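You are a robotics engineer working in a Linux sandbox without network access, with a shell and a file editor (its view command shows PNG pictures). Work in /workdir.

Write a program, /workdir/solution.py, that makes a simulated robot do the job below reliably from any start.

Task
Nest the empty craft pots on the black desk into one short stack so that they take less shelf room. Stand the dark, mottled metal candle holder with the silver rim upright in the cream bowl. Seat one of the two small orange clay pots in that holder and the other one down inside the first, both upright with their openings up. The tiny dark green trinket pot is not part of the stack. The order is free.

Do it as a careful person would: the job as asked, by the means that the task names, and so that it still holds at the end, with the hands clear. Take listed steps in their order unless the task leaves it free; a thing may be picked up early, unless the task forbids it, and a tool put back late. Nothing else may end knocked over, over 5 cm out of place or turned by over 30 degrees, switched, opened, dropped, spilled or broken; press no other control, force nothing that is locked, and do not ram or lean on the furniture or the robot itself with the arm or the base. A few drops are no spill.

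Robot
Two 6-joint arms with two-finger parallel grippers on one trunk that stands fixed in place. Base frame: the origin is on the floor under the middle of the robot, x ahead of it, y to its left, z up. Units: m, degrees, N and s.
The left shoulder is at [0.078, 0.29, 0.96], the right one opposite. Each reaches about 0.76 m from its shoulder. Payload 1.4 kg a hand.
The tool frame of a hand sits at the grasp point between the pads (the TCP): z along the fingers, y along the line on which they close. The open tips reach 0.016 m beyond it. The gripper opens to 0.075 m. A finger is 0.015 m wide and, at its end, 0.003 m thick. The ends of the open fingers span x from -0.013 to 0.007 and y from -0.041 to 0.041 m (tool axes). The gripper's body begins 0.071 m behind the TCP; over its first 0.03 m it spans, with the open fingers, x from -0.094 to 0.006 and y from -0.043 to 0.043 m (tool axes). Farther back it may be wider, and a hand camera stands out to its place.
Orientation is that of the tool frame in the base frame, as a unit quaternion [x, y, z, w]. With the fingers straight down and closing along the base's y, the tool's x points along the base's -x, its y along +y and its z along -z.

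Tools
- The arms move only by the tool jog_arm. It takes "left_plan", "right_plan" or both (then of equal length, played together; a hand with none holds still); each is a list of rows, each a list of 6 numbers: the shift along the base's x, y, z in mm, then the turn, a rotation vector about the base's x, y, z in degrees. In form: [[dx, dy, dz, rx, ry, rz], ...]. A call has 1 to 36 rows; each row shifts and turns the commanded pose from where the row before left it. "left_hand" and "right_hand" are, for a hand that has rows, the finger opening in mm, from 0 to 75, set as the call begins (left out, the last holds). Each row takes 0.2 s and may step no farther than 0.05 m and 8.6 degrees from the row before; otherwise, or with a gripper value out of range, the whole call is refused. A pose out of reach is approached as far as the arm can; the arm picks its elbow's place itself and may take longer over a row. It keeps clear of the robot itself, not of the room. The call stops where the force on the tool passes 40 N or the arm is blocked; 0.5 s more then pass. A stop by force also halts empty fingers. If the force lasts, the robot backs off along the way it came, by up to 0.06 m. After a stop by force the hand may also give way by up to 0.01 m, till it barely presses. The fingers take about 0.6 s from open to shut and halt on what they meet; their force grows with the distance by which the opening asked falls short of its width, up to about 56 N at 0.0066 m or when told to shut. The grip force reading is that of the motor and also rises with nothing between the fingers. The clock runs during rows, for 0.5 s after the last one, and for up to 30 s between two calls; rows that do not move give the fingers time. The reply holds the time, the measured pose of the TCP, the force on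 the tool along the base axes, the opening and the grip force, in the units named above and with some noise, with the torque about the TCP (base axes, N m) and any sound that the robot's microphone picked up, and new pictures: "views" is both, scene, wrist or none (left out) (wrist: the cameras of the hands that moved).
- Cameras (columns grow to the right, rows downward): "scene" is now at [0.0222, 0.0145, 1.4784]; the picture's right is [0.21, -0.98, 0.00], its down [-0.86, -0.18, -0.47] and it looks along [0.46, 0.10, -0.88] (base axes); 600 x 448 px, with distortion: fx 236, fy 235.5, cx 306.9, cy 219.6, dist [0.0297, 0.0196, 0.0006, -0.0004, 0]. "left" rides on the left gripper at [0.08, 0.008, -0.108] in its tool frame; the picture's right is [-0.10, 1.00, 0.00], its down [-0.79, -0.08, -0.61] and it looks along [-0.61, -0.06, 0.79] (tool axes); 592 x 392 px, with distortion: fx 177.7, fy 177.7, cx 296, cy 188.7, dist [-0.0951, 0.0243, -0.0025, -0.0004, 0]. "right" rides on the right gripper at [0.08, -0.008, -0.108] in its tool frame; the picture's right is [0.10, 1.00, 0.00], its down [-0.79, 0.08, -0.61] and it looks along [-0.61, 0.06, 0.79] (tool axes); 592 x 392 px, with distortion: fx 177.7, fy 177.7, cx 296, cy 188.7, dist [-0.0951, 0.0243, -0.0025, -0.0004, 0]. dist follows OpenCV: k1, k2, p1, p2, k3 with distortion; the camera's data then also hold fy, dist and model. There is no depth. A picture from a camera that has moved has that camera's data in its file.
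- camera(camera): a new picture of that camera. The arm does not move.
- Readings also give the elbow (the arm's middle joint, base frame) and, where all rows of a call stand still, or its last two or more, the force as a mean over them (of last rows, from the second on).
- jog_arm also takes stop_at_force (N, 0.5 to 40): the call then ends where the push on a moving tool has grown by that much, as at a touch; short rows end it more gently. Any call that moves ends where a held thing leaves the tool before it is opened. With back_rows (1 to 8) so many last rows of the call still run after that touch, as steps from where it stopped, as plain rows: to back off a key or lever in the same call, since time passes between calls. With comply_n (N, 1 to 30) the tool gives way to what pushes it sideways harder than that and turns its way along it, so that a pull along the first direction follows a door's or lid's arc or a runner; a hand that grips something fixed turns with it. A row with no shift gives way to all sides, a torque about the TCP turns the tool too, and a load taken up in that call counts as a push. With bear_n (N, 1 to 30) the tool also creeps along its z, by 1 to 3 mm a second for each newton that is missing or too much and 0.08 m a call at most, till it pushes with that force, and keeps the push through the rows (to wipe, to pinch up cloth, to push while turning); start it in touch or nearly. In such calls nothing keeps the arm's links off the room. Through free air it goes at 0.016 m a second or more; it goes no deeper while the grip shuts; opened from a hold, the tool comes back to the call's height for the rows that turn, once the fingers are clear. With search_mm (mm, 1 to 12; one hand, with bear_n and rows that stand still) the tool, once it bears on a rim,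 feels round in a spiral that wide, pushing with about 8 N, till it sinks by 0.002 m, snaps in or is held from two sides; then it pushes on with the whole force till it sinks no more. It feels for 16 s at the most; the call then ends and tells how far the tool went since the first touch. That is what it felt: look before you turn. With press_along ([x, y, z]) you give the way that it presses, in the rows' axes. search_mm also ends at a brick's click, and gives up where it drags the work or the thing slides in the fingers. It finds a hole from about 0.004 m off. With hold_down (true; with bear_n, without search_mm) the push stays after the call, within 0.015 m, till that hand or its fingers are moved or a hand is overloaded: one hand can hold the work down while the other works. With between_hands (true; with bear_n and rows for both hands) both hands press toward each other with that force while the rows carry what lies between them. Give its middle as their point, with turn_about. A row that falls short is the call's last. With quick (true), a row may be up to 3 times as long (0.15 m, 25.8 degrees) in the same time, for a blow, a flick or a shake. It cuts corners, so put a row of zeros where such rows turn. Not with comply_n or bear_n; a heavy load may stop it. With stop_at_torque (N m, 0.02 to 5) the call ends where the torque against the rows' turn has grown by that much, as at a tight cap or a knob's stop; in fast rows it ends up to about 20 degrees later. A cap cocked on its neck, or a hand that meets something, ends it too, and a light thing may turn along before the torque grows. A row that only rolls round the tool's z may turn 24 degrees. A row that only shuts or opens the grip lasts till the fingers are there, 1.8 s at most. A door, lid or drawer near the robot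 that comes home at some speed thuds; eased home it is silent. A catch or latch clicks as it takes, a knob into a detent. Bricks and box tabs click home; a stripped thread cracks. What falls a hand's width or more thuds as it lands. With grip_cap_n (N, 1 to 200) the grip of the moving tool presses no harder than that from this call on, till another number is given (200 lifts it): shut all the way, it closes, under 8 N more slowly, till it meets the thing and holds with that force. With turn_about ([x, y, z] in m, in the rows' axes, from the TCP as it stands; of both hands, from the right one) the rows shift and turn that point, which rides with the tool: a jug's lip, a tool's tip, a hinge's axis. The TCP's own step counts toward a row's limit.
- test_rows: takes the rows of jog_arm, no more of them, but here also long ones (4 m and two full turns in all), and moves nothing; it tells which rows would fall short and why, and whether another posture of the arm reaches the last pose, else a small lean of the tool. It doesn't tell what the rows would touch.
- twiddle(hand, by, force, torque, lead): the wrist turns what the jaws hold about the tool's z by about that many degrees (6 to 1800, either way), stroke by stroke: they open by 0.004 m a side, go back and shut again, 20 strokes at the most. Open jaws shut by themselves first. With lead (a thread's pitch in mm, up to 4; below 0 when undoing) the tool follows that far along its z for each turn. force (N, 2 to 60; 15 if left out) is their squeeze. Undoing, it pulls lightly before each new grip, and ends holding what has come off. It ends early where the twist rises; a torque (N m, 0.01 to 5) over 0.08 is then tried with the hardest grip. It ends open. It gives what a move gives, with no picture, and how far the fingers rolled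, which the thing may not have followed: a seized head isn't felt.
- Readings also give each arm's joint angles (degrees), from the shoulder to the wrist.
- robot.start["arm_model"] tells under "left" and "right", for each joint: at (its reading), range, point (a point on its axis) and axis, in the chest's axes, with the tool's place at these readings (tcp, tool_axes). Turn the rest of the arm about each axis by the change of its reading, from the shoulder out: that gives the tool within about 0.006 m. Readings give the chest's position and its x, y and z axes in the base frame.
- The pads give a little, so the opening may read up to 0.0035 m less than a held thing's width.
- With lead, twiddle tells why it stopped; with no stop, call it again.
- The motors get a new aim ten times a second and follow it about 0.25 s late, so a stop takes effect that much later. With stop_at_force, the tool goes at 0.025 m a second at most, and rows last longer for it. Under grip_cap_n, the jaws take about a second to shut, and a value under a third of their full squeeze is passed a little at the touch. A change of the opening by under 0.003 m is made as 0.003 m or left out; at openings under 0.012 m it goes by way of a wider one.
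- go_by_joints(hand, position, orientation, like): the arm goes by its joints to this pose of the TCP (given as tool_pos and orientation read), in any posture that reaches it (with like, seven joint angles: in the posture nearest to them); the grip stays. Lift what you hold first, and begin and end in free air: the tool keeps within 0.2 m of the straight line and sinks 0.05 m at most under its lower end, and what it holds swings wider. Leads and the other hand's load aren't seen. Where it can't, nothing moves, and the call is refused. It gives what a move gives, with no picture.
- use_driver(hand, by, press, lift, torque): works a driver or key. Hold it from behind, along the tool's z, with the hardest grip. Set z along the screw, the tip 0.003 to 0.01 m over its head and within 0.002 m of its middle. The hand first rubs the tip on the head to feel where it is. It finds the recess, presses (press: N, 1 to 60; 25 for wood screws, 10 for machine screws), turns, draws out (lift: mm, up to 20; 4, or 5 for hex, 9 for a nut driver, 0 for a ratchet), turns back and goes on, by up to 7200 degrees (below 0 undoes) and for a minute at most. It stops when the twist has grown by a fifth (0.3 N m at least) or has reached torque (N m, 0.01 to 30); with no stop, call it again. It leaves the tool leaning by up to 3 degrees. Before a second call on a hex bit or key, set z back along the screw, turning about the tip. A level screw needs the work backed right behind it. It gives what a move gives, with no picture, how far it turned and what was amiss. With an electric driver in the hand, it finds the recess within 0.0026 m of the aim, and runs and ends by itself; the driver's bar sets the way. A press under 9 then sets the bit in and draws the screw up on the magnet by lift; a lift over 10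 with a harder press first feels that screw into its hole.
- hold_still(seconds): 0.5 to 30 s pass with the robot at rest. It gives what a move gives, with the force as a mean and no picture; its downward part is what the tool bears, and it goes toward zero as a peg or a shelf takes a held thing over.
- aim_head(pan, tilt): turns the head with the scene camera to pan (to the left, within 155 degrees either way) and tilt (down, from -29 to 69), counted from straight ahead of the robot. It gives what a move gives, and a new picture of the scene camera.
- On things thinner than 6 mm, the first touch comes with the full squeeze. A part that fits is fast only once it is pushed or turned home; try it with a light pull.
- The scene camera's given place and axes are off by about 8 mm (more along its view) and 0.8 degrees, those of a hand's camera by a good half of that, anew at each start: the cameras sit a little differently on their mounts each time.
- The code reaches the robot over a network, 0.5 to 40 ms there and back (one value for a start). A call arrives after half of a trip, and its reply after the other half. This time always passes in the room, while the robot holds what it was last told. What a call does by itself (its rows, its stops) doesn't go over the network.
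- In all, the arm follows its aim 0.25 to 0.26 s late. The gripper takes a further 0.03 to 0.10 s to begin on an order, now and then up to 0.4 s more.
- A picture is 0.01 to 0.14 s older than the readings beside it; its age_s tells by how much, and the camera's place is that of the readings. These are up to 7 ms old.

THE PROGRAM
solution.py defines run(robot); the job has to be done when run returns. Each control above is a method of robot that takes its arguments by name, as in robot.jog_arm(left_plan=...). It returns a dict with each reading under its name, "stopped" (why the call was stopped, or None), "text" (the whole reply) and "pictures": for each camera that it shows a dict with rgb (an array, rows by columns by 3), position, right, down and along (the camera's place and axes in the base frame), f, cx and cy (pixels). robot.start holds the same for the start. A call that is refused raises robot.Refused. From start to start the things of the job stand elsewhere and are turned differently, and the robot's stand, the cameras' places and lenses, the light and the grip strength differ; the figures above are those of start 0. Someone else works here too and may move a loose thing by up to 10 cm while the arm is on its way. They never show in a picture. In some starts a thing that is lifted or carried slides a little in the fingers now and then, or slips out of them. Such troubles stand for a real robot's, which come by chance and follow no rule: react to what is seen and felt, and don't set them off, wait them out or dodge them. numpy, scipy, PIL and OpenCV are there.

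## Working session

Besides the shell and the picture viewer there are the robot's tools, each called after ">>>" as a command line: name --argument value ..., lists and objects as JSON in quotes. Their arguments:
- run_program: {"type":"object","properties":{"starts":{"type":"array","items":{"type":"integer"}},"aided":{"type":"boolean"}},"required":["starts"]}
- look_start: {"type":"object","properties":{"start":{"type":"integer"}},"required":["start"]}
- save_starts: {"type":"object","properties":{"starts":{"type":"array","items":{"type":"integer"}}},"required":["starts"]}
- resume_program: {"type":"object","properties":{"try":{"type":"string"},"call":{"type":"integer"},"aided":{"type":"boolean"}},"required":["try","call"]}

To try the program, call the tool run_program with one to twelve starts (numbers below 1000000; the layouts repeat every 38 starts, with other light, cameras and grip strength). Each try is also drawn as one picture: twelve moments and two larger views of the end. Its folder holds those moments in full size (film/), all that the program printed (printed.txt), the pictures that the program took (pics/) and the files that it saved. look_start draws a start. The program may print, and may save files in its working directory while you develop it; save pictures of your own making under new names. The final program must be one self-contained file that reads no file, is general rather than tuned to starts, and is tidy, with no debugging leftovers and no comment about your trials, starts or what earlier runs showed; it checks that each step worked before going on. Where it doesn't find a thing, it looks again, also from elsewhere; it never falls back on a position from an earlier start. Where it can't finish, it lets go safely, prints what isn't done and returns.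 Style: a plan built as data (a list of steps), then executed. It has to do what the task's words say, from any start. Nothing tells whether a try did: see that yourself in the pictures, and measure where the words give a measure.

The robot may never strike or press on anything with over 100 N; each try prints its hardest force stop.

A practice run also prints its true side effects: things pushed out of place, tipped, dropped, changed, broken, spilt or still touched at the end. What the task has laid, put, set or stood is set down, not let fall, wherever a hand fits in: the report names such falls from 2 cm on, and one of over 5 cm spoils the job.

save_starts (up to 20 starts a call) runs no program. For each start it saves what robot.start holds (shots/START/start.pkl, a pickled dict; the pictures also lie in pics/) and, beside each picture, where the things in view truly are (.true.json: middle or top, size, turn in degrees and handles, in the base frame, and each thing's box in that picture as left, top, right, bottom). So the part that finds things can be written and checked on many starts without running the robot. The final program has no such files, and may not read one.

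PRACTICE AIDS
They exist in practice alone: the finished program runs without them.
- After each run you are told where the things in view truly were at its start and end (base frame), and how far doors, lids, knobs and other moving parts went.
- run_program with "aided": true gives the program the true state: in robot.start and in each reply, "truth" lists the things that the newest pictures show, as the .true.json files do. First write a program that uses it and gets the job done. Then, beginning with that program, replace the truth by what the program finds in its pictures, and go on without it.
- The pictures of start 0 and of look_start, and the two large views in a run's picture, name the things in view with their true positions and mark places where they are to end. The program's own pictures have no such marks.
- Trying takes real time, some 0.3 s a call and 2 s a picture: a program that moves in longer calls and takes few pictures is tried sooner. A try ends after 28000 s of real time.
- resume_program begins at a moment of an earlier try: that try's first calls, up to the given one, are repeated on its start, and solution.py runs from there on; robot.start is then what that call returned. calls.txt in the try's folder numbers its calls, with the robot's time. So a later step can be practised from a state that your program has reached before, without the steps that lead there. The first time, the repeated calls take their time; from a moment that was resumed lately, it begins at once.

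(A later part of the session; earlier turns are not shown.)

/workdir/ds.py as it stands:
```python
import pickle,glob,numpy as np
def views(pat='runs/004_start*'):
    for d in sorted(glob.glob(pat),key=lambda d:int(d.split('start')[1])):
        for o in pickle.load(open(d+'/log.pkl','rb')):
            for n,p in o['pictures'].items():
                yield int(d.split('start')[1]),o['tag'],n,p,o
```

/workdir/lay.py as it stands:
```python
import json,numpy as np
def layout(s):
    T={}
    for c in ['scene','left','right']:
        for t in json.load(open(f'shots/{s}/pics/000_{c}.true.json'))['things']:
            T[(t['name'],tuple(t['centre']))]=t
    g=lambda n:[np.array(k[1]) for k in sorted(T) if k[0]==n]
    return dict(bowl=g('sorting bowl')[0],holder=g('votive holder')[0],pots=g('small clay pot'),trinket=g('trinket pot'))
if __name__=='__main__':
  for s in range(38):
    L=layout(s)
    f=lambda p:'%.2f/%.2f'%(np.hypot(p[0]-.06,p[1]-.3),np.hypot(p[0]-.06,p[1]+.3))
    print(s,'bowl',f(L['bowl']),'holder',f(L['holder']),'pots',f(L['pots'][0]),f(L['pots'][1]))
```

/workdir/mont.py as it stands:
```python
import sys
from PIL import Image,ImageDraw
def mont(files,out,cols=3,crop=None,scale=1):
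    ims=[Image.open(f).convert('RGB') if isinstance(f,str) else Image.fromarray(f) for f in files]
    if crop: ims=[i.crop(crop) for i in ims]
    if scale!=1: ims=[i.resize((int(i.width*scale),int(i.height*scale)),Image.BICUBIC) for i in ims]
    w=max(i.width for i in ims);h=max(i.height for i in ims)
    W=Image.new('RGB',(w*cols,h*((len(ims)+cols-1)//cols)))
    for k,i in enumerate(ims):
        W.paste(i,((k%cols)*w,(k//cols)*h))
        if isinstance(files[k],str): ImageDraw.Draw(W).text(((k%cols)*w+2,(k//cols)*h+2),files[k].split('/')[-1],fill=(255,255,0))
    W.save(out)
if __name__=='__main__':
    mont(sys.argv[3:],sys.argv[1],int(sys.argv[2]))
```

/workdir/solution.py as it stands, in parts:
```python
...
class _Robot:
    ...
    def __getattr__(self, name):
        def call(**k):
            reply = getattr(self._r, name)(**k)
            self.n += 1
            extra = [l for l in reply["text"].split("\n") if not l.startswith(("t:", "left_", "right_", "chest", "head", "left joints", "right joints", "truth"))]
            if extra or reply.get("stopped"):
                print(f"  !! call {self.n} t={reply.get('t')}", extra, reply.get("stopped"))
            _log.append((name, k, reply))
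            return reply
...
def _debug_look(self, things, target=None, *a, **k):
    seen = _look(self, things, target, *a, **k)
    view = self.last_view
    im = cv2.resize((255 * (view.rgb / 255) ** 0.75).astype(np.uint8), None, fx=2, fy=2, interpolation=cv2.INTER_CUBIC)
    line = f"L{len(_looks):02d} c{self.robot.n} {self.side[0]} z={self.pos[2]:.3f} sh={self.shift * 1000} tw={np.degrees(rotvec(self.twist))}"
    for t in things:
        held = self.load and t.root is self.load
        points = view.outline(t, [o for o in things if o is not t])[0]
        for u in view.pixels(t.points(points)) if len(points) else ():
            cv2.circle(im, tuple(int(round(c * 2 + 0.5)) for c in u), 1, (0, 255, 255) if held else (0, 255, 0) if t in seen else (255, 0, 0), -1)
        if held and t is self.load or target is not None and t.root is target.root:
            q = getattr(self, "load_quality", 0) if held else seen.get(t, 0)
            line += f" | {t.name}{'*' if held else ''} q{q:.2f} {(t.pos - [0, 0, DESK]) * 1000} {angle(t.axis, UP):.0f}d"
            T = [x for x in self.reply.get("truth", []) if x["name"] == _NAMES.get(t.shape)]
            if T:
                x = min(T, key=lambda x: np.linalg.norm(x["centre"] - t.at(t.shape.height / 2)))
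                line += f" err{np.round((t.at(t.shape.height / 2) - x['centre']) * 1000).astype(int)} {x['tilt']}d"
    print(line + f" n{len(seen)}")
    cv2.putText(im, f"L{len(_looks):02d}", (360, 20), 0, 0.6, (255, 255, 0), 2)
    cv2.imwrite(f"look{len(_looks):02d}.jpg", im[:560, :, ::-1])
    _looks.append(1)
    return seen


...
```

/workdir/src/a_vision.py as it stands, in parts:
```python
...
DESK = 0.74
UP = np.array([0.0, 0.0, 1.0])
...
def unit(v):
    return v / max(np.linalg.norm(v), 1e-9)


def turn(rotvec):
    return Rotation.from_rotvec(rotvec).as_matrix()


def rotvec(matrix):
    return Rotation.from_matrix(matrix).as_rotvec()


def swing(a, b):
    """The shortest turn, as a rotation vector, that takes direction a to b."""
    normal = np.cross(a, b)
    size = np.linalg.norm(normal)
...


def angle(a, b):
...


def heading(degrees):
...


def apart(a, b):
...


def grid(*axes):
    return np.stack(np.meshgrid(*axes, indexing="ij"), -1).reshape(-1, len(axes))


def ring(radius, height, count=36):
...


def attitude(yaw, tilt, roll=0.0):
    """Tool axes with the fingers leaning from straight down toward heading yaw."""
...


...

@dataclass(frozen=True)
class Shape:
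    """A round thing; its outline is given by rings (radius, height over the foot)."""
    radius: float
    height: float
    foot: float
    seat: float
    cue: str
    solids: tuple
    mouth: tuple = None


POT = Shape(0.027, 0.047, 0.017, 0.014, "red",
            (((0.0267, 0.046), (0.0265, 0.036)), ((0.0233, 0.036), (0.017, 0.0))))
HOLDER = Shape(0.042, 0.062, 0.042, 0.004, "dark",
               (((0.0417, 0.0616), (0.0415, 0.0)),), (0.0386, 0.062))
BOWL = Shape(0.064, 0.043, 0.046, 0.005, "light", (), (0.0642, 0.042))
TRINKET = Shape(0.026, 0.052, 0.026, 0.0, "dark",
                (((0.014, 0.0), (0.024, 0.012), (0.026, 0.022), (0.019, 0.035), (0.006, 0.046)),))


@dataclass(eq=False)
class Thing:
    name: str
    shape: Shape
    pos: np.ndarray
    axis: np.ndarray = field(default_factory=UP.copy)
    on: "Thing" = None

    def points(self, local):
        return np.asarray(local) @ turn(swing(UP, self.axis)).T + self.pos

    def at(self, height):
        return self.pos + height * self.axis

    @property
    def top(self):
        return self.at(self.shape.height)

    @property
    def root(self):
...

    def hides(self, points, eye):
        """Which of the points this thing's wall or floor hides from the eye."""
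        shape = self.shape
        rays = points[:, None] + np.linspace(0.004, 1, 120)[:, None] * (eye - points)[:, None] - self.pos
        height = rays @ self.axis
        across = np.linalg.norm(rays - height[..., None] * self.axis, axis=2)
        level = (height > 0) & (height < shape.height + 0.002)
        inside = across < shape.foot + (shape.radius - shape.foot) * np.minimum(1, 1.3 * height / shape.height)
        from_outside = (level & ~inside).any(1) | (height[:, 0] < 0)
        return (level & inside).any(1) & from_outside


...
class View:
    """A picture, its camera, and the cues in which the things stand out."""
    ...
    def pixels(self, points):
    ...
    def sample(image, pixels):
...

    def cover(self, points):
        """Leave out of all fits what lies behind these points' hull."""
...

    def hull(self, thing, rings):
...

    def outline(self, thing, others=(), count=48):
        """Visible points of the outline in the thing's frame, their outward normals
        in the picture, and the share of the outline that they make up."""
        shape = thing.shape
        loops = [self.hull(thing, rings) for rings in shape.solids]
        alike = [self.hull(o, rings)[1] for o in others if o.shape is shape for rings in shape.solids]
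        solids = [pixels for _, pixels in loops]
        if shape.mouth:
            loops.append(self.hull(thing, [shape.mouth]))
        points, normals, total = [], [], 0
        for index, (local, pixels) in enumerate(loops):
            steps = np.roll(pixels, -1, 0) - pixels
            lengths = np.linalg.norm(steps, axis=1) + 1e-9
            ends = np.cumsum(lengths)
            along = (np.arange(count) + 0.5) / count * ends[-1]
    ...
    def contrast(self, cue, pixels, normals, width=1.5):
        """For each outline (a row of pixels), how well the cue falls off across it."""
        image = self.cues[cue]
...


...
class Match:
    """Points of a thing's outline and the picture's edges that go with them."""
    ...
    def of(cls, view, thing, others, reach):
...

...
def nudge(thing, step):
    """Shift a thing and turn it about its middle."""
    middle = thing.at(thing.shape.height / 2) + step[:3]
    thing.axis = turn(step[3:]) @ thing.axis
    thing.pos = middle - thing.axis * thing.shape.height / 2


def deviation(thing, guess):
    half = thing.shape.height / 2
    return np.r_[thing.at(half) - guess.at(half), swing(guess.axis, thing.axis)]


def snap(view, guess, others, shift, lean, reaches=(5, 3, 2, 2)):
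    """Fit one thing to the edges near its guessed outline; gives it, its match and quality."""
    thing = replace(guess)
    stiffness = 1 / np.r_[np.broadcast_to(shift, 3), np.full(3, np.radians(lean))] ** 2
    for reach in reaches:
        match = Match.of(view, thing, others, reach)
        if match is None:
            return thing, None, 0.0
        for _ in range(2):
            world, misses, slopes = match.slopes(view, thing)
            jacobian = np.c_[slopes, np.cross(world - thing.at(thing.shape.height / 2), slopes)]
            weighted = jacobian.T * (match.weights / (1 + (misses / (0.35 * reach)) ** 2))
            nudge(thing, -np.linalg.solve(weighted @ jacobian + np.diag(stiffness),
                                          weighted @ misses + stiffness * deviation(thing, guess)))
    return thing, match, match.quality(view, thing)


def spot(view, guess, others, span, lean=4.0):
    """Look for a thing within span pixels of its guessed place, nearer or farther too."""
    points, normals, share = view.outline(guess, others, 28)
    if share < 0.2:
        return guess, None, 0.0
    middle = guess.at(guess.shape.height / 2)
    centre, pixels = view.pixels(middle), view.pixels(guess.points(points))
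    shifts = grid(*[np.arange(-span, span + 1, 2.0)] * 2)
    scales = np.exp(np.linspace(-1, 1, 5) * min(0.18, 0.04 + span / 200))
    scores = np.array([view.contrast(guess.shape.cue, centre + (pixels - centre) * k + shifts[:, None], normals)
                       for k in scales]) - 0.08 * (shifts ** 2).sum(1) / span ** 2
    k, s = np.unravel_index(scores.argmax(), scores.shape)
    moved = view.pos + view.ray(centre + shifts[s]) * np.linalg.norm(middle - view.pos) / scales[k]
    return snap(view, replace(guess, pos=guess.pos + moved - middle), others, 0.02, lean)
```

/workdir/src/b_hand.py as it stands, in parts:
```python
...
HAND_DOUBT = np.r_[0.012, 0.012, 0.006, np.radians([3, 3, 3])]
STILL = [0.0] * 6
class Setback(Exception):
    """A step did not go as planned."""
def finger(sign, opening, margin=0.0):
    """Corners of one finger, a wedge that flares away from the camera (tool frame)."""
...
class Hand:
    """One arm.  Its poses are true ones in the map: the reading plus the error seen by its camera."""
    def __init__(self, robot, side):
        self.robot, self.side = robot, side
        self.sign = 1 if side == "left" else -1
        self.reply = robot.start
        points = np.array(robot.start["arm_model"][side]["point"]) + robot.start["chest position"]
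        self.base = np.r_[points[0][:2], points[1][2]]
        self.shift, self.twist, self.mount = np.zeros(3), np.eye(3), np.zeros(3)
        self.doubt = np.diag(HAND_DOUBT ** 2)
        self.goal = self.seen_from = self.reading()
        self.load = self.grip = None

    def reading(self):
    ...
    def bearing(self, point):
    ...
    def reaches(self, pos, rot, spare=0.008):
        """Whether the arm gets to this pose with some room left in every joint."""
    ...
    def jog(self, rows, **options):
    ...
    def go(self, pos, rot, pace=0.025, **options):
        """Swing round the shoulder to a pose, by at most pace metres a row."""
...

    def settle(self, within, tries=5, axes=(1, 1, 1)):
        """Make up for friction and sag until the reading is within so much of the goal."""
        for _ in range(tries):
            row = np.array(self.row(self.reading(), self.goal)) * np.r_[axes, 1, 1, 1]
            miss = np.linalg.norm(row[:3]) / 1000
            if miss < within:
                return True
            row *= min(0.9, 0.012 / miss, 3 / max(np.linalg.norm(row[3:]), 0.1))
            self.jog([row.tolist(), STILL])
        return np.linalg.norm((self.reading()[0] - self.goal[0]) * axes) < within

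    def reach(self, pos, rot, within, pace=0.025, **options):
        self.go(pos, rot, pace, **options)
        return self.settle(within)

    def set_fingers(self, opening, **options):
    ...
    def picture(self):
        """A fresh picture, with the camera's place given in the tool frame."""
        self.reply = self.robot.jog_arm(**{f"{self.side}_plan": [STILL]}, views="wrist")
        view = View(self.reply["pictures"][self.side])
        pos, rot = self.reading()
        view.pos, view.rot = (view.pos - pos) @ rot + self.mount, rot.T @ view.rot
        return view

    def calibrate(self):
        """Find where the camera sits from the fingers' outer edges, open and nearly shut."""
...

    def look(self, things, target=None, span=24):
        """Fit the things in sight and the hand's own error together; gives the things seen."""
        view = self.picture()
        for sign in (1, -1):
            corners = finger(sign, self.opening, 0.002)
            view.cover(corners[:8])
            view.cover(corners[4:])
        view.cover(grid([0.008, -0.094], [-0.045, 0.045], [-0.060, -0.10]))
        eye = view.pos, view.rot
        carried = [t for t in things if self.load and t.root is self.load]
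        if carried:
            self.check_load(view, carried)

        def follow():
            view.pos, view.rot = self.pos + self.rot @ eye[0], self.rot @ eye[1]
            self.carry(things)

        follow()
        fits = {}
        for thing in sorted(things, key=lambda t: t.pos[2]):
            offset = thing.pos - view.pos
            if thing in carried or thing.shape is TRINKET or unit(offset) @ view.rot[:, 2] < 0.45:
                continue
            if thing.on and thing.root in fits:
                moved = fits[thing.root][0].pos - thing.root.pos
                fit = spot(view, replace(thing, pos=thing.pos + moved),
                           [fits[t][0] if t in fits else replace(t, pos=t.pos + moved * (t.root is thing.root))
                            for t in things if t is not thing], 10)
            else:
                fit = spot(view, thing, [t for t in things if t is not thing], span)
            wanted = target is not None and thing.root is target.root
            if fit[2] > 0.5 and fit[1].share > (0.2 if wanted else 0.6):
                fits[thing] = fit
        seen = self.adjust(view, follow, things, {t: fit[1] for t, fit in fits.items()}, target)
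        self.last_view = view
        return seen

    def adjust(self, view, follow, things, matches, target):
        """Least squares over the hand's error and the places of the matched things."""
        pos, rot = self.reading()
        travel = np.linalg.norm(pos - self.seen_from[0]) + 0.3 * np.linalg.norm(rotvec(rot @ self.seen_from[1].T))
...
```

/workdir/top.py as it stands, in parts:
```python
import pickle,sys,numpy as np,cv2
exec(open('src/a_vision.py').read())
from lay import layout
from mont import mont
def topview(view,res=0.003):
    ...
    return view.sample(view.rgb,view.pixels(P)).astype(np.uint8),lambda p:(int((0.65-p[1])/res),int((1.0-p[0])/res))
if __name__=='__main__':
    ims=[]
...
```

```bash
cd /workdir && mkdir -p old && cp -r src old/src_v1 && python3 - <<'E'
import re
s=open('src/a_vision.py').read()
old=s[s.index('@dataclass(frozen=True)\nclass Shape'):s.index('    def hides(self')]
new='''@dataclass(frozen=True)
class Shape:
    """A round thing.  Its outline is given by rings (radius, height over the foot).
    What is seated in it has its foot at seat, give or take play (height, lean)."""
    radius: float
    height: float
    foot: float
    cue: str
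    solids: tuple
    mouth: tuple = None
    seat: float = 0.0
    play: tuple = None


POT = Shape(0.027, 0.047, 0.017, "red",
            (((0.0267, 0.046), (0.0265, 0.036)), ((0.0233, 0.036), (0.017, 0.0))), None, 0.026, (0.002, 3))
HOLDER = Shape(0.042, 0.062, 0.042, "dark", (((0.0417, 0.0616), (0.0415, 0.0)),), (0.0386, 0.062), 0.0035, (0.0005, 1))
BOWL = Shape(0.064, 0.043, 0.046, "light", (), (0.0642, 0.042), 0.009, (0.0015, 5))
TRINKET = Shape(0.026, 0.052, 0.026, "dark",
                (((0.014, 0.0), (0.024, 0.012), (0.026, 0.022), (0.019, 0.035), (0.006, 0.046)),))


@dataclass(eq=False)
class Thing:
    """pos is the middle of its foot; on is what it is seated in."""
    name: str
    shape: Shape
    pos: np.ndarray
    axis: np.ndarray = field(default_factory=UP.copy)
    on: "Thing" = None

    def points(self, local):
        return np.asarray(local) @ turn(swing(UP, self.axis)).T + self.pos

    def at(self, height):
        return self.pos + height * self.axis

    @property
    def middle(self):
        return self.at(self.shape.height / 2)

    @property
    def seat(self):
        return self.at(self.shape.seat)

    @property
    def root(self):
        return self.on.root if self.on else self

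    def rides(self, other):
        return self.on is not None and (self.on is other or self.on.rides(other))

    def follow(self, before, after):
        """Move as if fixed to a thing that went from one pose to another."""
        rotation = turn(swing(before.axis, after.axis))
        self.pos, self.axis = after.pos + rotation @ (self.pos - before.pos), rotation @ self.axis

    def move(self, to, things):
        """Take on another pose, together with all that is seated in it."""
        before = replace(self)
        for thing in things:
            if thing is self or thing.rides(self):
                thing.follow(before, to)

'''
s=s.replace(old,new)
s=s.replace('''        shape = thing.shape
        loops = [self.hull(thing, rings) for rings in shape.solids]
''','''        shape = thing.shape
        mirrors_bowl = shape is HOLDER and any(o.shape is BOWL and apart(o.pos, thing.pos) < 0.08 for o in others)
        loops = [] if mirrors_bowl else [self.hull(thing, rings) for rings in shape.solids]
''')
s=s.replace('''    middle = thing.at(thing.shape.height / 2) + step[:3]''','''    middle = thing.middle + step[:3]''')
s=s.replace('''def deviation(thing, guess):
    half = thing.shape.height / 2
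    return np.r_[thing.at(half) - guess.at(half), swing(guess.axis, thing.axis)]


''','')
s=s.replace('''np.cross(world - thing.at(thing.shape.height / 2), slopes)]''','''np.cross(world - thing.middle, slopes)]''')
s=s.replace('''            nudge(thing, -np.linalg.solve(weighted @ jacobian + np.diag(stiffness),
                                          weighted @ misses + stiffness * deviation(thing, guess)))
''','''            strain = np.r_[thing.middle - guess.middle, swing(guess.axis, thing.axis)]
            nudge(thing, -np.linalg.solve(weighted @ jacobian + np.diag(stiffness),
                                          weighted @ misses + stiffness * strain))
''')
s=s.replace('''    middle = guess.at(guess.shape.height / 2)
    centre''','''    middle = guess.middle
    centre''')
s+='''

def sweep(view, guess, others, reach, count=21):
    """The best place for a thing on its level, within reach of the guess, and the contrast there."""
    points, normals, share = view.outline(guess, others, 28)
    if len(points) < 6:
        return guess, 0.0
    offsets = grid(*[np.linspace(-reach, reach, count)] * 2, [0])
    scores = view.contrast(guess.shape.cue, view.pixels(guess.points(points) + offsets[:, None]), normals, 1.3)
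    return replace(guess, pos=guess.pos + offsets[scores.argmax()]), scores.max()


def fit_seated(view, thing, base, others):
    """Fit a thing as seated in base; gives it and the quality."""
    height, lean = base.shape.play
    guess, _ = sweep(view, replace(thing, pos=base.seat, axis=base.axis), others, 0.003 if base.shape is POT else 0.012)
    fit, match, quality = snap(view, guess, others, (0.004, 0.004, height), lean, (3, 2, 2))
    return fit, quality if match and match.share > 0.2 else 0.0


def scan(view, shape, others=()):
    """The likeliest places of such a thing on the desk, with their contrast, best first."""
    tiles = grid(np.arange(0.3, 0.95, 0.1), np.arange(-0.55, 0.6, 0.1), [DESK])
    found = []
    for thing, score in sorted((sweep(view, Thing("", shape, tile), (), 0.05) for tile in tiles), key=lambda f: -f[1]):
        if all(apart(thing.pos, o.pos) > 0.8 * (shape.radius + o.shape.radius) for o in [*others, *(f[0] for f in found)]):
            found.append((thing, score))
    return found
'''
open('src/a_vision.py','w').write(s)
E
python3 - <<'E'
import pickle,numpy as np,cv2
exec(open('/workdir/top.py').read().split("if __name__")[0].replace("open('src","open('/workdir/src").replace('from lay import layout','import sys;sys.path.insert(0,"/workdir");import os;os.chdir("/workdir");from lay import layout'))
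from ds import views
ims=[]
for s,tag,n,p,o in views():
    if n=='scene':
        v=View(p);im,px=topview(v,0.005)
        f=cv2.GaussianBlur(im.astype(np.float32),(0,0),1.2)
        ch=(f[...,0]-f[...,2])/(f[...,0]+f[...,2]+10)
        L=layout(s)
        ring_=np.array([px(t+d) for t in [L['bowl'],L['holder']]+L['pots'] for d in ring(0.09,0,12)])
        ref=np.median(ch[ring_[:,1].clip(0,ch.shape[0]-1),ring_[:,0]])
        m=np.clip(128+(ch-ref)*600,0,255).astype(np.uint8)
        print(s,ref)
        ims+= [im,np.dstack([m,m,np.where(ch-ref>0.05,0,m)]).astype(np.uint8)]
mont(ims,'v/a.png',6)
E
```

```text
0 0.005478288
2 0.0123405075
3 0.03038698
5 -0.0063017933
6 0.013427844
8 0.032329388
10 -0.052011073
13 -0.021909477
19 0.0050355787
23 0.0009953091
30 -0.008368971
33 0.013486041
```

View /workdir/v/a.png

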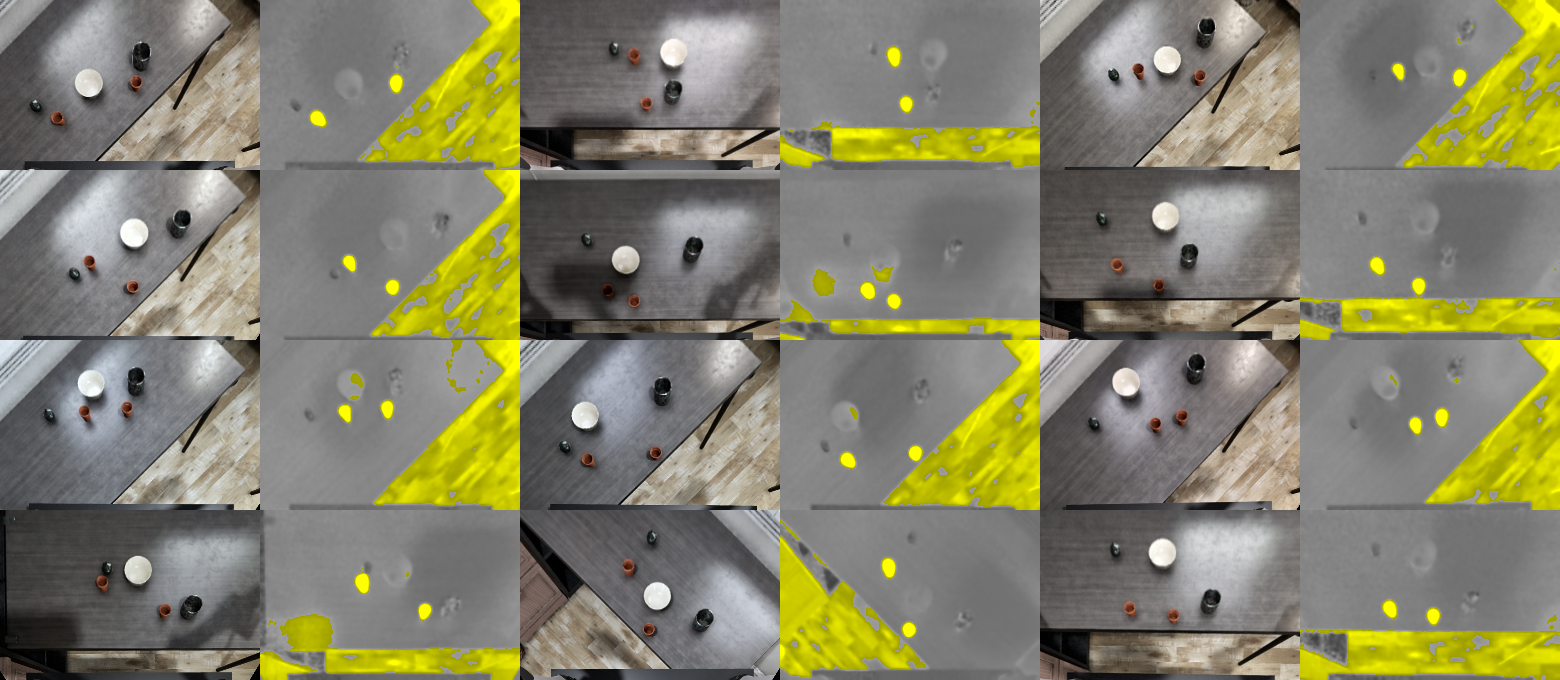

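```bash
cd /workdir && python3 - <<'E'
s=open('src/b_hand.py').read()
a=s.index('    def look(self, things')
new='''    def look(self, things, target=None, span=24):
        """Fit the things in sight, the load and the hand's own error; gives each one's quality."""
        view = self.picture()
        for sign in (1, -1):
            corners = finger(sign, self.opening, 0.002)
            view.cover(corners[:8])
            view.cover(corners[4:])
        view.cover(grid([0.008, -0.094], [-0.045, 0.045], [-0.060, -0.10]))
        eye = view.pos, view.rot

        def follow():
            view.pos, view.rot = self.pos + self.rot @ eye[0], self.rot @ eye[1]
            self.carry(things)

        follow()
        wanted = target and target.root
        matches = {}
        for thing in things:
            in_sight = unit(thing.pos - view.pos) @ view.rot[:, 2] > 0.45
            if in_sight and not thing.on and thing is not self.load and thing.shape is not TRINKET:
                _, match, quality = spot(view, thing, without(things, thing), span)
                if quality > 0.5 and match.share > (0.2 if thing is wanted else 0.6):
                    matches[thing] = match
        seen = self.adjust(view, follow, things, matches, wanted)
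        if self.load:
            seen[self.load] = self.check_load(view, things)
        for thing in sorted(things, key=lambda t: t.pos[2]):
            covered = any(t.on is thing and t.shape is thing.shape for t in things)
            if thing.on and thing.root is wanted and not covered:
                fit, quality = fit_seated(view, thing, thing.on, without(things, thing))
                if quality > 0.5:
                    thing.move(fit, things)
                    seen[thing] = quality
                    if thing.on.shape is POT:
                        thing.on.pos = np.r_[thing.pos[:2], thing.on.pos[2]]
        self.last_view = view
        return seen

    def adjust(self, view, follow, things, matches, wanted):
        """Least squares over the hand's error and the places of the matched things on the desk."""
        pos, rot = self.reading()
        travel = np.linalg.norm(pos - self.seen_from[0]) + 0.3 * np.linalg.norm(rotvec(rot @ self.seen_from[1].T))
        doubt = self.doubt + np.diag((HAND_DOUBT * min(0.8, 0.1 + 2.5 * travel)) ** 2)
        shift, twist = self.shift, self.twist
        guesses = {t: replace(t) for t in matches}
        while True:
            self.shift, self.twist = shift, twist
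            for thing, guess in guesses.items():
                thing.move(guess, things)
            follow()
            if not matches:
                return {}
            size = 6 + 2 * len(matches)
            prior = np.diag(np.r_[np.zeros(6), np.repeat([0.015 if t is wanted else 0.005 for t in matches], 2) ** -2.0])
            prior[:6, :6] = np.linalg.inv(doubt)
            for round_, tolerance in enumerate((50, 20, 3, 1.5, 1, 1, 1)):
                normal = prior.copy()
                pull = prior @ np.concatenate([self.shift - shift, rotvec(self.twist @ twist.T)]
                                              + [(t.pos - guesses[t].pos)[:2] for t in matches])
                for k, thing in enumerate(matches, 3):
                    if round_ in (3, 5):
                        matches[thing] = Match.of(view, thing, without(things, thing), 2) or matches[thing]
                    world, misses, slopes = matches[thing].slopes(view, thing)
                    jacobian = np.zeros((len(misses), size))
                    jacobian[:, :6] = -np.c_[slopes, np.cross(world - self.pos, slopes) @ rot]
                    jacobian[:, 2 * k:2 * k + 2] = slopes[:, :2]
                    weighted = jacobian.T * (0.4 * matches[thing].weights / (1 + (misses / tolerance) ** 2))
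                    normal += weighted @ jacobian
                    pull += weighted @ misses
                step = -np.linalg.solve(normal, pull)
                self.shift, self.twist = self.shift + step[:3], turn(step[3:6]) @ self.twist
                for k, thing in enumerate(matches, 3):
                    thing.move(replace(thing, pos=thing.pos + np.r_[step[2 * k:2 * k + 2], 0]), things)
                follow()
            quality = {t: match.quality(view, t) for t, match in matches.items()}
            flaws = {t: 0.45 - quality[t] if t is wanted
                     else max(0.5 - quality[t], 20 * (apart(t.pos, guesses[t].pos) - 0.012)) for t in matches}
            worst = max(flaws, key=flaws.get)
            if flaws[worst] <= 0:
                self.doubt = np.linalg.inv(normal)[:6, :6]
                self.seen_from = pos, rot
                return quality
            del matches[worst]

    # -- carrying

    def hold(self, thing):
        """Note how a thing sits in the fingers."""
        self.load = thing
        self.held = replace(thing, pos=(thing.pos - self.pos) @ self.rot, axis=thing.axis @ self.rot)

    def carry(self, things):
        if self.load:
            self.load.move(replace(self.held, pos=self.pos + self.rot @ self.held.pos, axis=self.rot @ self.held.axis),
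                           things)

    def check_load(self, view, things):
        """Follow the load if it has clearly slid in the fingers; gives the quality of its fit."""
        load, others = self.load, without(things, self.load)
        match = Match.of(view, load, others, 2)
        if match is None:
            return 0.0
        best, quality = replace(load), match.quality(view, load)
        for fit, match, better in (snap(view, load, others, 0.003, 4), spot(view, load, others, 14, 12)):
            if better > max(quality + 0.12, 0.55) and match.share > 0.25:
                best, quality = fit, better
        load.move(best, things)
        self.hold(load)
        return quality
'''
s=s[:a]+new
s=s.replace("self.load = self.grip = None","self.load = self.held = None")
s=s.replace('''    def settle(self, within, tries=5, axes=(1, 1, 1)):
        """Make up for friction and sag until the reading is within so much of the goal."""
        for _ in range(tries):
            row = np.array(self.row(self.reading(), self.goal)) * np.r_[axes, 1, 1, 1]
            miss = np.linalg.norm(row[:3]) / 1000
            if miss < within:
                return True
            row *= min(0.9, 0.012 / miss, 3 / max(np.linalg.norm(row[3:]), 0.1))
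            self.jog([row.tolist(), STILL])
        return np.linalg.norm((self.reading()[0] - self.goal[0]) * axes) < within

    def reach(self, pos, rot, within, pace=0.025, **options):
        self.go(pos, rot, pace, **options)
        return self.settle(within)
''','''    @property
    def miss(self):
        return self.goal[0] - self.reading()[0]

    def reach(self, pos, rot, within, pace=0.025, tries=6, **options):
        """Go to a pose, then make up for friction and sag until it is met within so much."""
        self.go(pos, rot, pace, **options)
        for _ in range(tries):
            miss = np.linalg.norm(self.miss)
            if miss < within:
                break
            row = np.array(self.row(self.reading(), self.goal))
            self.jog([(row * min(0.9, 0.012 / miss, 3 / max(np.linalg.norm(row[3:]), 0.1))).tolist(), STILL])

    def rise(self, height, pace=0.012):
        """Go straight up from where the hand has come to rest."""
        pos, rot = self.goal
        self.go(np.r_[pos[:2] + self.shift[:2], self.pos[2] + height], rot @ self.twist, pace)
''')
open('src/b_hand.py','w').write(s)
s=open('src/a_vision.py').read()
s=s.replace('''def grid(*axes):''','''def without(things, thing):
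    return [t for t in things if t is not thing]


def grid(*axes):''')
open('src/a_vision.py','w').write(s)
E
cat > src/c_plan.py <<'E'


# --------------------------------------------------------------------- plan

CAMERA_BOX = grid([0.072, 0.106], [-0.026, 0.026], [-0.137, -0.103])
PALM = grid([0.006, -0.094], [-0.043, 0, 0.043], [-0.071, -0.10])
TURNS = (0, 15, -15, 30, -30, 50, -50, 75, -75)
HOVER = 0.09


@dataclass(frozen=True)
class Grip:
    """The fingers lean by tilt and shut on a point of the thing (ahead of, left of and over
    its foot), depth beyond the TCP.  A pinch across the near wall tips the thing by tips."""
    point: tuple
    depth: float
    opening: float
    tilt: float
    roll: float = 0.0
    tips: float = 0.0

    def pose(self, foot, yaw):
        rot = attitude(yaw, self.tilt, self.roll)
        return foot + turn(UP * np.radians(yaw)) @ self.point - rot @ [-0.001, 0, self.depth], rot

    @property
    def shut(self):
        return replace(self, tilt=self.tilt - self.tips, tips=0.0, opening=min(self.opening, 0.02) if self.tips else self.opening)

    def gap(self, foot, yaw, obstacles):
        """The room left between the hand and the desk or the obstacles."""
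        pos, rot = self.pose(foot, yaw)
        fingers = [finger(sign, self.opening) for sign in (1, -1)]
        points = np.vstack([CAMERA_BOX, PALM, *fingers, *((f[4:8] + f[8:]) / 2 for f in fingers)]) @ rot.T + pos
        return min([points[:, 2].min() - DESK + 0.008] + [
            np.maximum(np.hypot(*(points - o.pos)[:, :2].T) - o.shape.radius, points[:, 2] - o.top[2]).min()
            for o in obstacles])


def grips(thing, base, laden):
    """The ways to hold a thing that is to go into base (None: onto the desk), each with its cost."""
    for tilt in range(12, 63, 5):
        if thing.shape is POT:
            easy = 35 if base and base.shape is HOLDER else 50
            if tilt <= easy + 12:
                yield Grip((0, 0, 0.041), 0.003, 0.075, tilt), (tilt / easy) ** 4
        if thing.shape is HOLDER:
            for side in (1, -1):
                yield Grip((0, side * 0.0405, 0.052), 0.005, 0.014 if laden else 0.022, tilt), (tilt / 55) ** 4
        if base is None and not laden and thing.shape is not POT:
            wall = 20 * (thing.shape is BOWL)
            for roll in (90, -90) if tilt > wall + 5 else ():
                point = (0.002 - thing.shape.radius, 0, thing.shape.height - 0.002)
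                yield Grip(point, -0.001, 0.05, tilt, roll, tilt - wall), 1.5 + (tilt / 55) ** 4


def stance(hand, grip, foot, obstacles, rise, spare, turns=TURNS):
    """The cost and the heading with which a hand best gets to a thing that stands at foot."""
    best = np.inf, None
    for offset in turns:
        if abs(offset) / 100 >= best[0]:
            break
        yaw = hand.bearing(foot) + offset
        pos, rot = grip.pose(foot, yaw)
        if hand.reaches(pos, rot, spare) and hand.reaches(pos + UP * rise, rot, spare / 2):
            gap = grip.gap(foot, yaw, obstacles)
            cost = abs(offset) / 100 + (max(0.022 - gap, 0) / 0.012) ** 2
            if gap > 0.003 and cost < best[0]:
                best = cost, yaw
    return best


@dataclass
class Step:
    """Take a thing and seat it in base, or stand it at a spot on the desk."""
    thing: Thing
    base: Thing = None
    spot: np.ndarray = None
    hand: Hand = None
    grip: Grip = None

    def __str__(self):
        return f"{self.thing.name} " + (f"into the {self.base.name}" if self.base else "to a handier place")


def obstacles(things, *besides):
    roots = [t.root for t in besides if t]
    return [t for t in things if t.root not in roots]


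def equip(step, hands, world):
    """Choose a step's hand and grip.  world maps each thing to its state at that time, and is moved on."""
    things, thing, base = list(world.values()), world[step.thing], world.get(step.base)
    goal = base.seat if base else step.spot
    laden = any(t.on is thing for t in things)
    lowest = np.inf
    for grip, cost in grips(thing, base, laden):
        turns = TURNS[:1] if grip.tips else TURNS
        for hand in hands:
            total = 1 + cost
            if total < lowest:
                total += stance(hand, grip, thing.pos, obstacles(things, thing), HOVER, 0.012, turns)[0]
            if total < lowest:
                total += stance(hand, grip.shut, goal, obstacles(things, thing, base), 0.06, 0.012, turns)[0]
            if total < lowest:
                lowest, step.hand, step.grip = total, hand, grip
    thing.move(replace(thing, pos=goal, axis=UP), things)
    thing.on = base
    return lowest


def rehearse(steps, hands, things, limit):
    """The cost of a list of steps, played through on a copy of the things."""
    world = {t: replace(t) for t in things}
    for copy in world.values():
        copy.on = world.get(copy.on)
    total = 0.0
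    for step in steps:
        total += equip(step, hands, world)
        if total >= limit:
            return np.inf
    return total
E
cat > src/d_job.py <<'E'


# ---------------------------------------------------------------------- job

HEAD_POSES = ((0, 52), (20, 45), (-20, 45), (0, 64))
FINGER_CHECKS = ((0.36, 0.32, 40), (0.40, 0.20, 55), (0.30, 0.40, 10))


class Job:
    def __init__(self, robot):
        self.robot = robot
        self.hands = [Hand(robot, side) for side in ("left", "right")]
        self.bowl, self.holder = Thing("bowl", BOWL, None), Thing("holder", HOLDER, None)
        self.pots = [Thing("pot", POT, None), Thing("pot", POT, None)]
        self.things, self.spots = [], None

    # -- mapping

    def park(self, hand):
        if hand.pos[2] < 0.88:
            hand.rise(0.89 - hand.pos[2])
        hand.go(np.array([0.27, 0.47 * hand.sign, 1.02]), attitude(25 * hand.sign, 25), 0.035)

    def survey(self):
        """Find all that stands on the desk, with the arms out of the way."""
        for hand in self.hands:
            self.park(hand)
        for pan, tilt in HEAD_POSES:
            view = View(self.robot.aim_head(pan=pan, tilt=tilt)["pictures"]["scene"])
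            missing = self.locate(view)
            if not missing:
                if self.spots is None:
                    self.spots = self.desk_spots(view)
                return
        raise Setback(f"the {missing.name} is nowhere to be seen")

    def locate(self, view):
        """Update the map from a picture of the head camera; gives a thing that is missing."""
        placed = []
        for thing in [self.bowl, self.holder] + self.pots:
            if thing.on is None:
                found, score = scan(view, thing.shape, placed)[0]
                if score < 0.72:
                    return thing
                thing.move(found, self.things) if self.things else setattr(thing, "pos", found.pos)
            placed.append(thing)
            if not thing.on:
                for t in [thing] + [t for t in self.things if t.rides(thing)]:
                    view.cover(t.points(np.vstack([ring(t.shape.radius, h) for h in (0, t.shape.height)])))
        clutter = [replace(t, name="trinket") for t, score in scan(view, TRINKET, placed)[:3] if score > 0.8]
        self.things = placed + clutter

    def desk_spots(self, view):
        """Places with bare desk all round: there the picture is as grey as it is beside the things."""
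        soft = cv2.GaussianBlur(view.rgb, (0, 0), 1.5)
        warmth = (soft[..., 0] - soft[..., 2]) / (soft[..., 0] + soft[..., 2] + 10)
        beside = np.vstack([t.pos + ring(t.shape.radius + 0.04, 0) for t in [self.bowl, self.holder] + self.pots])
        grey = np.median(view.sample(warmth, view.pixels(beside)))
        spots = grid(np.arange(0.33, 0.72, 0.02), np.arange(-0.34, 0.35, 0.02), [DESK])
        disc = np.vstack([ring(r, 0) for r in (0.02, 0.04, 0.055, 0.07)])
        return spots[(view.sample(warmth, view.pixels(spots[:, None] + disc)) < grey + 0.05).mean(1) > 0.98]

    def prepare(self, hand):
        """Learn where the hand's camera sits, and roughly how the hand lies in the map."""
        results = []
        for x, y, tilt in FINGER_CHECKS:
            hand.go(np.array([x, y * hand.sign, 1.0]), attitude(0, tilt), 0.035)
            results.append((hand.calibrate(), hand.mount))
            if results[-1][0] > 0.4:
                break
        hand.mount = max(results, key=lambda result: result[0])[1]
        hand.look(self.things, span=20)
        self.park(hand)

    def free(self, spots, thing, room):
        others = obstacles(self.things, thing)
        return [s for s in spots if all(apart(s, o.pos) > thing.shape.radius + o.shape.radius + room for o in others)]

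    # -- planning

    def plan(self):
        """The cheapest list of steps from the present state.  The pots go into the holder while
        it stands on the desk, because the bowl may be too far away to reach down into it there."""
        bowl, holder = self.bowl, self.holder
        nested = sorted((p for p in self.pots if p.on), key=lambda p: p.pos[2])
        loose = [p for p in self.pots if not p.on]
        stages = []
        for spot_ in sorted(self.free(self.spots, holder, 0.04),
                            key=lambda s: max(apart(s, hand.base) for hand in self.hands)):
            if len(stages) < 8 and all(apart(spot_, other) > 0.05 for other in stages):
                stages.append(spot_)
        nearest = min(self.hands, key=lambda hand: apart(bowl.pos, hand.base))
        nearer = self.free([bowl.pos - 0.035 * heading(nearest.bearing(bowl.pos))], bowl, -0.05)
        best, lowest = None, np.inf
        for fetch in [None] + nearer:
            for stage in [None] + stages:
                for order in (loose, loose[::-1])[:max(len(loose), 1)]:
                    steps = [] if stage is None else [Step(holder, spot=stage)]
                    steps += [Step(pot, base) for pot, base in zip(order, ([holder] + nested)[-1:] + order)]
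                    steps += [] if fetch is None else [Step(bowl, spot=fetch)]
                    steps += [] if holder.on and stage is None else [Step(holder, bowl)]
                    cost = rehearse(steps, self.hands, self.things, lowest)
                    if cost < lowest:
                        best, lowest = steps, cost
        if best is None:
            raise Setback("no arm can get at everything")
        return best

    # -- doing

    def see(self, hand, thing, span):
        seen = hand.look(self.things, thing, span)
        if thing and thing.root not in seen:
            raise Setback(f"the {thing.root.name} is not where it was")
        return seen

    def take(self, step):
        hand, thing, grip = step.hand, step.thing, step.grip
        turns = TURNS[:1] if grip.tips else TURNS
        yaw = stance(hand, grip, thing.pos, obstacles(self.things, thing), HOVER, 0.008, turns)[1]
        if yaw is None:
            raise Setback(f"the {thing.name} cannot be reached")

        def pose(lift):
            pos, rot = grip.pose(np.zeros(3), yaw)
            lean = turn(swing(UP, thing.axis))
            return thing.pos + lean @ pos + UP * lift, lean @ rot

        hand.go(*pose(HOVER), 0.035, opening=grip.opening)
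        self.see(hand, thing, 28)
        for _ in range(3):
            hand.reach(*pose(0.045), 0.002, 0.015)
            self.see(hand, thing, 14)
            hand.reach(*pose(0.04), 0.0015, 0.01)
            hand.reach(*pose(0), 0.0015, 0.01, 3)
            self.see(hand, thing, 12)
            off = (pose(0)[0] - hand.pos) @ hand.rot
            if np.linalg.norm(off) < 0.008:
                break
            hand.rise(0.05)
        else:
            raise Setback(f"the fingers do not get round the {thing.name}")
        hand.reach(*pose(0), 0.002, 0.01, 3)
        hand.jog([STILL] * 7, opening=0, grip_cap_n=40 if thing.shape is POT else 200)
        if thing.shape is POT and not 0.044 < hand.opening < 0.058 or thing.shape is not POT and hand.opening > 0.012:
            raise Setback(f"the fingers did not shut on the {thing.name}")
        contact = thing.pos + turn(swing(UP, thing.axis)) @ turn(UP * np.radians(yaw)) @ grip.point
        tipped = turn(np.cross(heading(yaw), UP) * np.radians(grip.tips))
        centred = contact - hand.rot[:, 1] * ((contact - hand.pos) @ hand.rot[:, 1])
        thing.move(replace(thing, pos=centred + tipped @ (thing.pos - contact), axis=tipped @ thing.axis), self.things)
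        thing.on = None
        hand.hold(thing)

    def set_down(self, step):
        hand, thing, base, grip = step.hand, step.thing, step.base, step.grip.shut
        turns = TURNS[:1] if step.grip.tips else TURNS

        def seat():
            return base.seat if base else step.spot

        def pose(lift):
            rot = attitude(yaw, grip.tilt, grip.roll)
            rot = turn(swing(rot @ hand.held.axis, UP)) @ rot
            return seat() + UP * lift - rot @ hand.held.pos, rot

        over = max(t.top[2] for t in obstacles(self.things, thing)) + 0.02
        hand.rise(over - DESK)
        self.see(hand, None, 20)
        yaw = stance(hand, grip, seat(), obstacles(self.things, thing, base), 0.06, 0.004, turns)[1]
        if yaw is None:
            raise Setback(f"the place for the {thing.name} cannot be reached")
        hand.go(*pose(over - seat()[2]), 0.02)
        self.see(hand, base, 28)
        if base:
            rim = max(base.top[2], base.root.top[2]) - seat()[2]
            hand.reach(*pose(rim + 0.012), 0.002, 0.012)
            self.see(hand, base, 12)
            hand.reach(*pose(rim + 0.008), 0.0015, 0.012)
        hand.reach(*pose(0.016), 0.002, 0.008, 3)
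        self.see(hand, base, 8)
        hand.go(*pose(-0.002), 0.006)
        for extra in (0.005, 0.008, 0.011):
            height = hand.pos[2]
            hand.go(*pose(-extra), 0.006)
            if height - hand.pos[2] < 0.0008:
                break
        self.see(hand, base, 8)
        if thing.pos[2] - seat()[2] > 0.016:
            raise Setback(f"the {thing.name} does not go down")
        hand.set_fingers(hand.opening + 0.009 if thing.shape is POT else min(step.grip.opening, 0.03))
        hand.load, thing.on = None, base
        thing.move(replace(thing, pos=np.r_[thing.pos[:2], seat()[2]], axis=UP), self.things)
        hand.rise(0.075, 0.008)

    def check(self, step):
        seen = self.see(step.hand, step.thing, 14)
        if step.thing not in seen:
            raise Setback(f"the {step.thing.name} is not seen in its place")

    def execute(self, steps):
        for step, following in zip(steps, steps[1:] + [None]):
            self.take(step)
            self.set_down(step)
            self.check(step)
            if not following or following.hand is not step.hand:
                self.park(step.hand)

    def recover(self):
        for hand in self.hands:
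            if hand.load:
                print("still holding")
                hand.set_fingers(0.075)
                hand.load = None


def run(robot):
    job = Job(robot)
    job.survey()
    for hand in job.hands:
        job.prepare(hand)
    for _ in range(3):
        try:
            job.execute(job.plan())
            print("Done")
            return
        except Setback as setback:
            print("Setback:", setback)
            if any(hand.load for hand in job.hands):
                return
            job.survey()
E
cat > src/z_debug.py <<'E'


# ---- development hooks (not part of the final program)
import pickle as _pickle
import time as _time
np.set_printoptions(precision=1, suppress=True, linewidth=200)
_run, _look, _looks, _log, _lines = run, Hand.look, [], [], []
_NAMES = {POT: "small clay pot", HOLDER: "votive holder", BOWL: "sorting bowl"}
_print = print


def _note(*a):
    _lines.append(" ".join(map(str, a)))


def print(*a):
    _note(*a)
    _print(*a)


class _Robot:
    def __init__(self, robot):
        self._r, self.start, self.Refused, self.n = robot, robot.start, robot.Refused, 0

    def __getattr__(self, name):
        def call(**k):
            reply = getattr(self._r, name)(**k)
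            self.n += 1
            extra = [l for l in reply["text"].split("\n") if not l.startswith(("t:", "left_", "right_", "chest", "head", "left joints", "right joints", "truth"))]
            if reply.get("stopped"):
                print(f"  !! call {self.n} t={reply.get('t')}", extra)
            elif extra:
                _note(f"  !! call {self.n} t={reply.get('t')}", extra)
            _log.append((name, k, reply))
            return reply
        return call


def _debug_look(self, things, target=None, *a, **k):
    seen = _look(self, things, target, *a, **k)
    view = self.last_view
    im = cv2.resize((255 * (view.rgb / 255) ** 0.75).astype(np.uint8), None, fx=2, fy=2, interpolation=cv2.INTER_CUBIC)
    line = f"L{len(_looks):02d} c{self.robot.n} {self.side[0]} z={self.pos[2]:.3f} o={self.opening * 1000:.1f} miss={np.round(self.miss * 1000).astype(int)} sh={np.round(self.shift * 1000).astype(int)} tw={np.degrees(rotvec(self.twist))}"
    for t in things:
        held = self.load and t.root is self.load
        points = view.outline(t, without(things, t))[0]
        for u in view.pixels(t.points(points)) if len(points) else ():
            cv2.circle(im, tuple(int(round(c * 2 + 0.5)) for c in u), 1, (0, 255, 255) if held else (0, 255, 0) if t in seen else (255, 0, 0), -1)
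        if held and t is self.load or target is not None and t.root is target.root:
            line += f" | {t.name}{'*' if held else ''} q{seen.get(t, 0):.2f} {np.round((t.pos - [0, 0, DESK]) * 1000).astype(int)} {angle(t.axis, UP):.0f}d"
            T = [x for x in self.reply.get("truth", []) if x["name"] == _NAMES.get(t.shape)]
            if T:
                x = min(T, key=lambda x: np.linalg.norm((x["centre"] - t.middle) * [1, 1, 2]))
                line += f" e{np.round((t.middle - x['centre']) * 1000).astype(int)} {x['tilt']}d"
    _note(line + f" n{len(seen)}")
    cv2.putText(im, f"L{len(_looks):02d}", (360, 20), 0, 0.6, (255, 255, 0), 2)
    cv2.imwrite(f"look{len(_looks):02d}.jpg", im[:560, :, ::-1])
    _looks.append(1)
    return seen


Hand.look = _debug_look
_plan, _take, _calibrate = Job.plan, Job.take, Hand.calibrate


def _debug_plan(self):
    t = _time.process_time()
    _note("map", [(x.name, np.round(x.pos * 1000).astype(int).tolist(), x.on and x.on.name) for x in self.things])
    steps = _plan(self)
    print(f"plan {_time.process_time() - t:.0f}s:", "; ".join(f"{s.thing.name}>{s.base.name if s.base else np.round(s.spot[:2] * 100).astype(int)} {s.hand.side[0]}{s.grip.tilt}{'N' if s.grip.tips else ''}" for s in steps))
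    return steps


def _debug_take(self, step):
    _note("==", step, step.hand.side, step.grip)
    return _take(self, step)


def _debug_calibrate(self):
    score = _calibrate(self)
    _note(f"calibrate {self.side} {score:.2f}", self.mount * 1000)
    return score


Job.plan, Job.take, Hand.calibrate = _debug_plan, _debug_take, _debug_calibrate


def run(robot):
    try:
        _run(_Robot(robot))
    finally:
        open("notes.txt", "w").write("\n".join(_lines) + "\n")
        _pickle.dump((robot.start, _log), open("log.pkl", "wb"))
E
rm src/c_exp.py
cat > build.sh <<'E'
#!/bin/sh
cd /workdir
if [ "$1" = clean ]; then cat src/a_vision.py src/b_hand.py src/c_plan.py src/d_job.py > solution.py
else cat src/a_vision.py src/b_hand.py src/c_plan.py src/d_job.py src/z_debug.py > solution.py; fi
python3 -m py_compile solution.py
E
chmod +x build.sh; ./build.sh
cat > tplan.py <<'E'
import pickle,sys,time,numpy as np
exec(''.join(open(f'src/{f}.py').read() for f in ('a_vision','b_hand','c_plan','d_job')))
from lay import layout
class R: pass
for s in (map(int,sys.argv[1:]) if sys.argv[1:] else range(38)):
    r=R();r.start=pickle.load(open(f'shots/{s}/start.pkl','rb'))
    j=Job(r);L=layout(s)
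    f=lambda p:np.r_[p[:2],DESK]
    j.bowl.pos=f(L['bowl']);j.holder.pos=f(L['holder'])
    for p,q in zip(j.pots,L['pots']):p.pos=f(q)
    j.things=[j.bowl,j.holder]+j.pots+[Thing('trinket',TRINKET,f(t)) for t in L['trinket']]
    j.spots=j.desk_spots(View(r.start['pictures']['scene']))
    t=time.time()
    try: steps=j.plan()
    except Setback as e: print(s,e,len(j.spots)); continue
    print(s,len(j.spots),f"{time.time()-t:.0f}s", "; ".join(f"{s.thing.name}>{s.base.name if s.base else np.round(s.spot[:2] * 100).astype(int)} {s.hand.side[0]}{s.grip.tilt}{'N' if s.grip.tips else ''}" for s in steps),flush=True)
E
timeout 550 python3 tplan.py
```

```text
Traceback (most recent call last):
  File "/workdir/tplan.py", line 14, in <module>
    try: steps=j.plan()
               ~~~~~~^^
  File "<string>", line 865, in plan
  File "<string>", line 760, in rehearse
  File "<string>", line 743, in equip
  File "<string>", line 707, in stance
  File "<string>", line 677, in gap
AttributeError: 'Thing' object has no attribute 'top'
```

```bash
cd /workdir && python3 - <<'E'
s=open('src/a_vision.py').read()
s=s.replace('''    @property
    def seat(self):''','''    @property
    def top(self):
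        return self.at(self.shape.height)

    @property
    def seat(self):''')
open('src/a_vision.py','w').write(s)
E
./build.sh; wc -l src/*; timeout 550 python3 tplan.py
```

```text
  365 src/a_vision.py
  280 src/b_hand.py
  122 src/c_plan.py
  230 src/d_job.py
   93 src/z_debug.py
 1090 total
0 277 1s holder>[35 12] r47; pot>holder l12; pot>pot r22; holder>bowl l12
1 288 1s holder>[41  6] r27; pot>holder l12; pot>pot r22; holder>bowl l27
2 329 1s pot>holder r12; pot>pot l47; holder>bowl r47
3 351 2s holder>[41  4] r62N; pot>holder r27; pot>pot l32; holder>bowl l52
4 360 2s holder>[37  0] r52; pot>holder l12; pot>pot l27; holder>bowl l57
5 341 1s holder>[33  8] r42; pot>holder l12; pot>pot l12; holder>bowl r42
6 570 0s pot>holder r12; pot>pot r32; holder>bowl r37
7 245 1s holder>[ 61 -10] r32; pot>holder r27; pot>pot l52; holder>bowl r47
8 454 2s pot>holder r17; pot>pot l37; holder>bowl l62
9 228 1s pot>holder l22; pot>pot l27; holder>bowl l27
10 335 2s holder>[37  2] r57N; pot>holder l27; pot>pot l42; holder>bowl l57
11 268 1s holder>[45  8] r47N; pot>holder l12; pot>pot r22; holder>bowl l12
12 373 2s holder>[39  2] r57N; pot>holder l37; pot>pot r42; holder>bowl l52
13 338 1s holder>[35 10] r57; pot>holder l12; pot>pot l12; holder>bowl l22
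14 279 2s pot>holder r27; pot>pot l52; holder>bowl l57
15 280 1s holder>[39  6] l47; pot>holder l17; pot>pot l22; holder>bowl l37
16 433 1s pot>holder r22; pot>pot l37; holder>bowl r37
17 394 1s holder>[33 -4] r22; pot>holder l12; pot>pot l12; holder>bowl l27
18 368 1s holder>[37  2] r47N; pot>holder l22; pot>pot r32; holder>bowl l42
19 400 2s holder>[33  0] r62N; pot>holder l22; pot>pot r27; holder>bowl l52
20 468 1s pot>holder r12; pot>pot l47; holder>bowl r42
21 525 1s holder>[33  0] r27; pot>holder l12; pot>pot l12; holder>bowl l42
22 428 1s holder>[43 14] r27; pot>holder l12; pot>pot l12; holder>bowl l22
23 295 1s holder>[39  0] r12; pot>holder r12; pot>pot l27; holder>bowl r42
24 308 1s holder>[39  8] r37; pot>holder l12; pot>pot r27; holder>bowl l42
25 466 1s holder>[33  2] r37; pot>holder l12; pot>pot r12; holder>bowl l37
26 463 1s holder>[35  0] r17; pot>holder l12; pot>pot r22; holder>bowl l27
27 371 0s holder>[33 -4] r12; pot>holder l12; pot>pot r12; holder>bowl l12
28 469 1s pot>holder r17; pot>pot r37; holder>bowl l52
29 408 1s holder>[33  0] r32; pot>holder l12; pot>pot r22; holder>bowl l52
30 395 0s pot>holder r12; pot>pot l47; holder>bowl r22
31 466 1s holder>[33  0] r37; pot>holder l12; pot>pot l22; holder>bowl l57
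32 508 1s holder>[37  0] r12; pot>holder l12; pot>pot l17; holder>bowl l52
33 no arm can get at everything 346
34 504 1s pot>holder r12; pot>pot l47; holder>bowl r47
35 199 1s holder>[57 -2] r37; pot>holder l32; pot>pot l32; holder>bowl l57
36 543 1s pot>holder r12; pot>pot r37; holder>bowl r52
37 283 1s holder>[43  0] r27; pot>holder r12; pot>pot l22; holder>bowl l57
```

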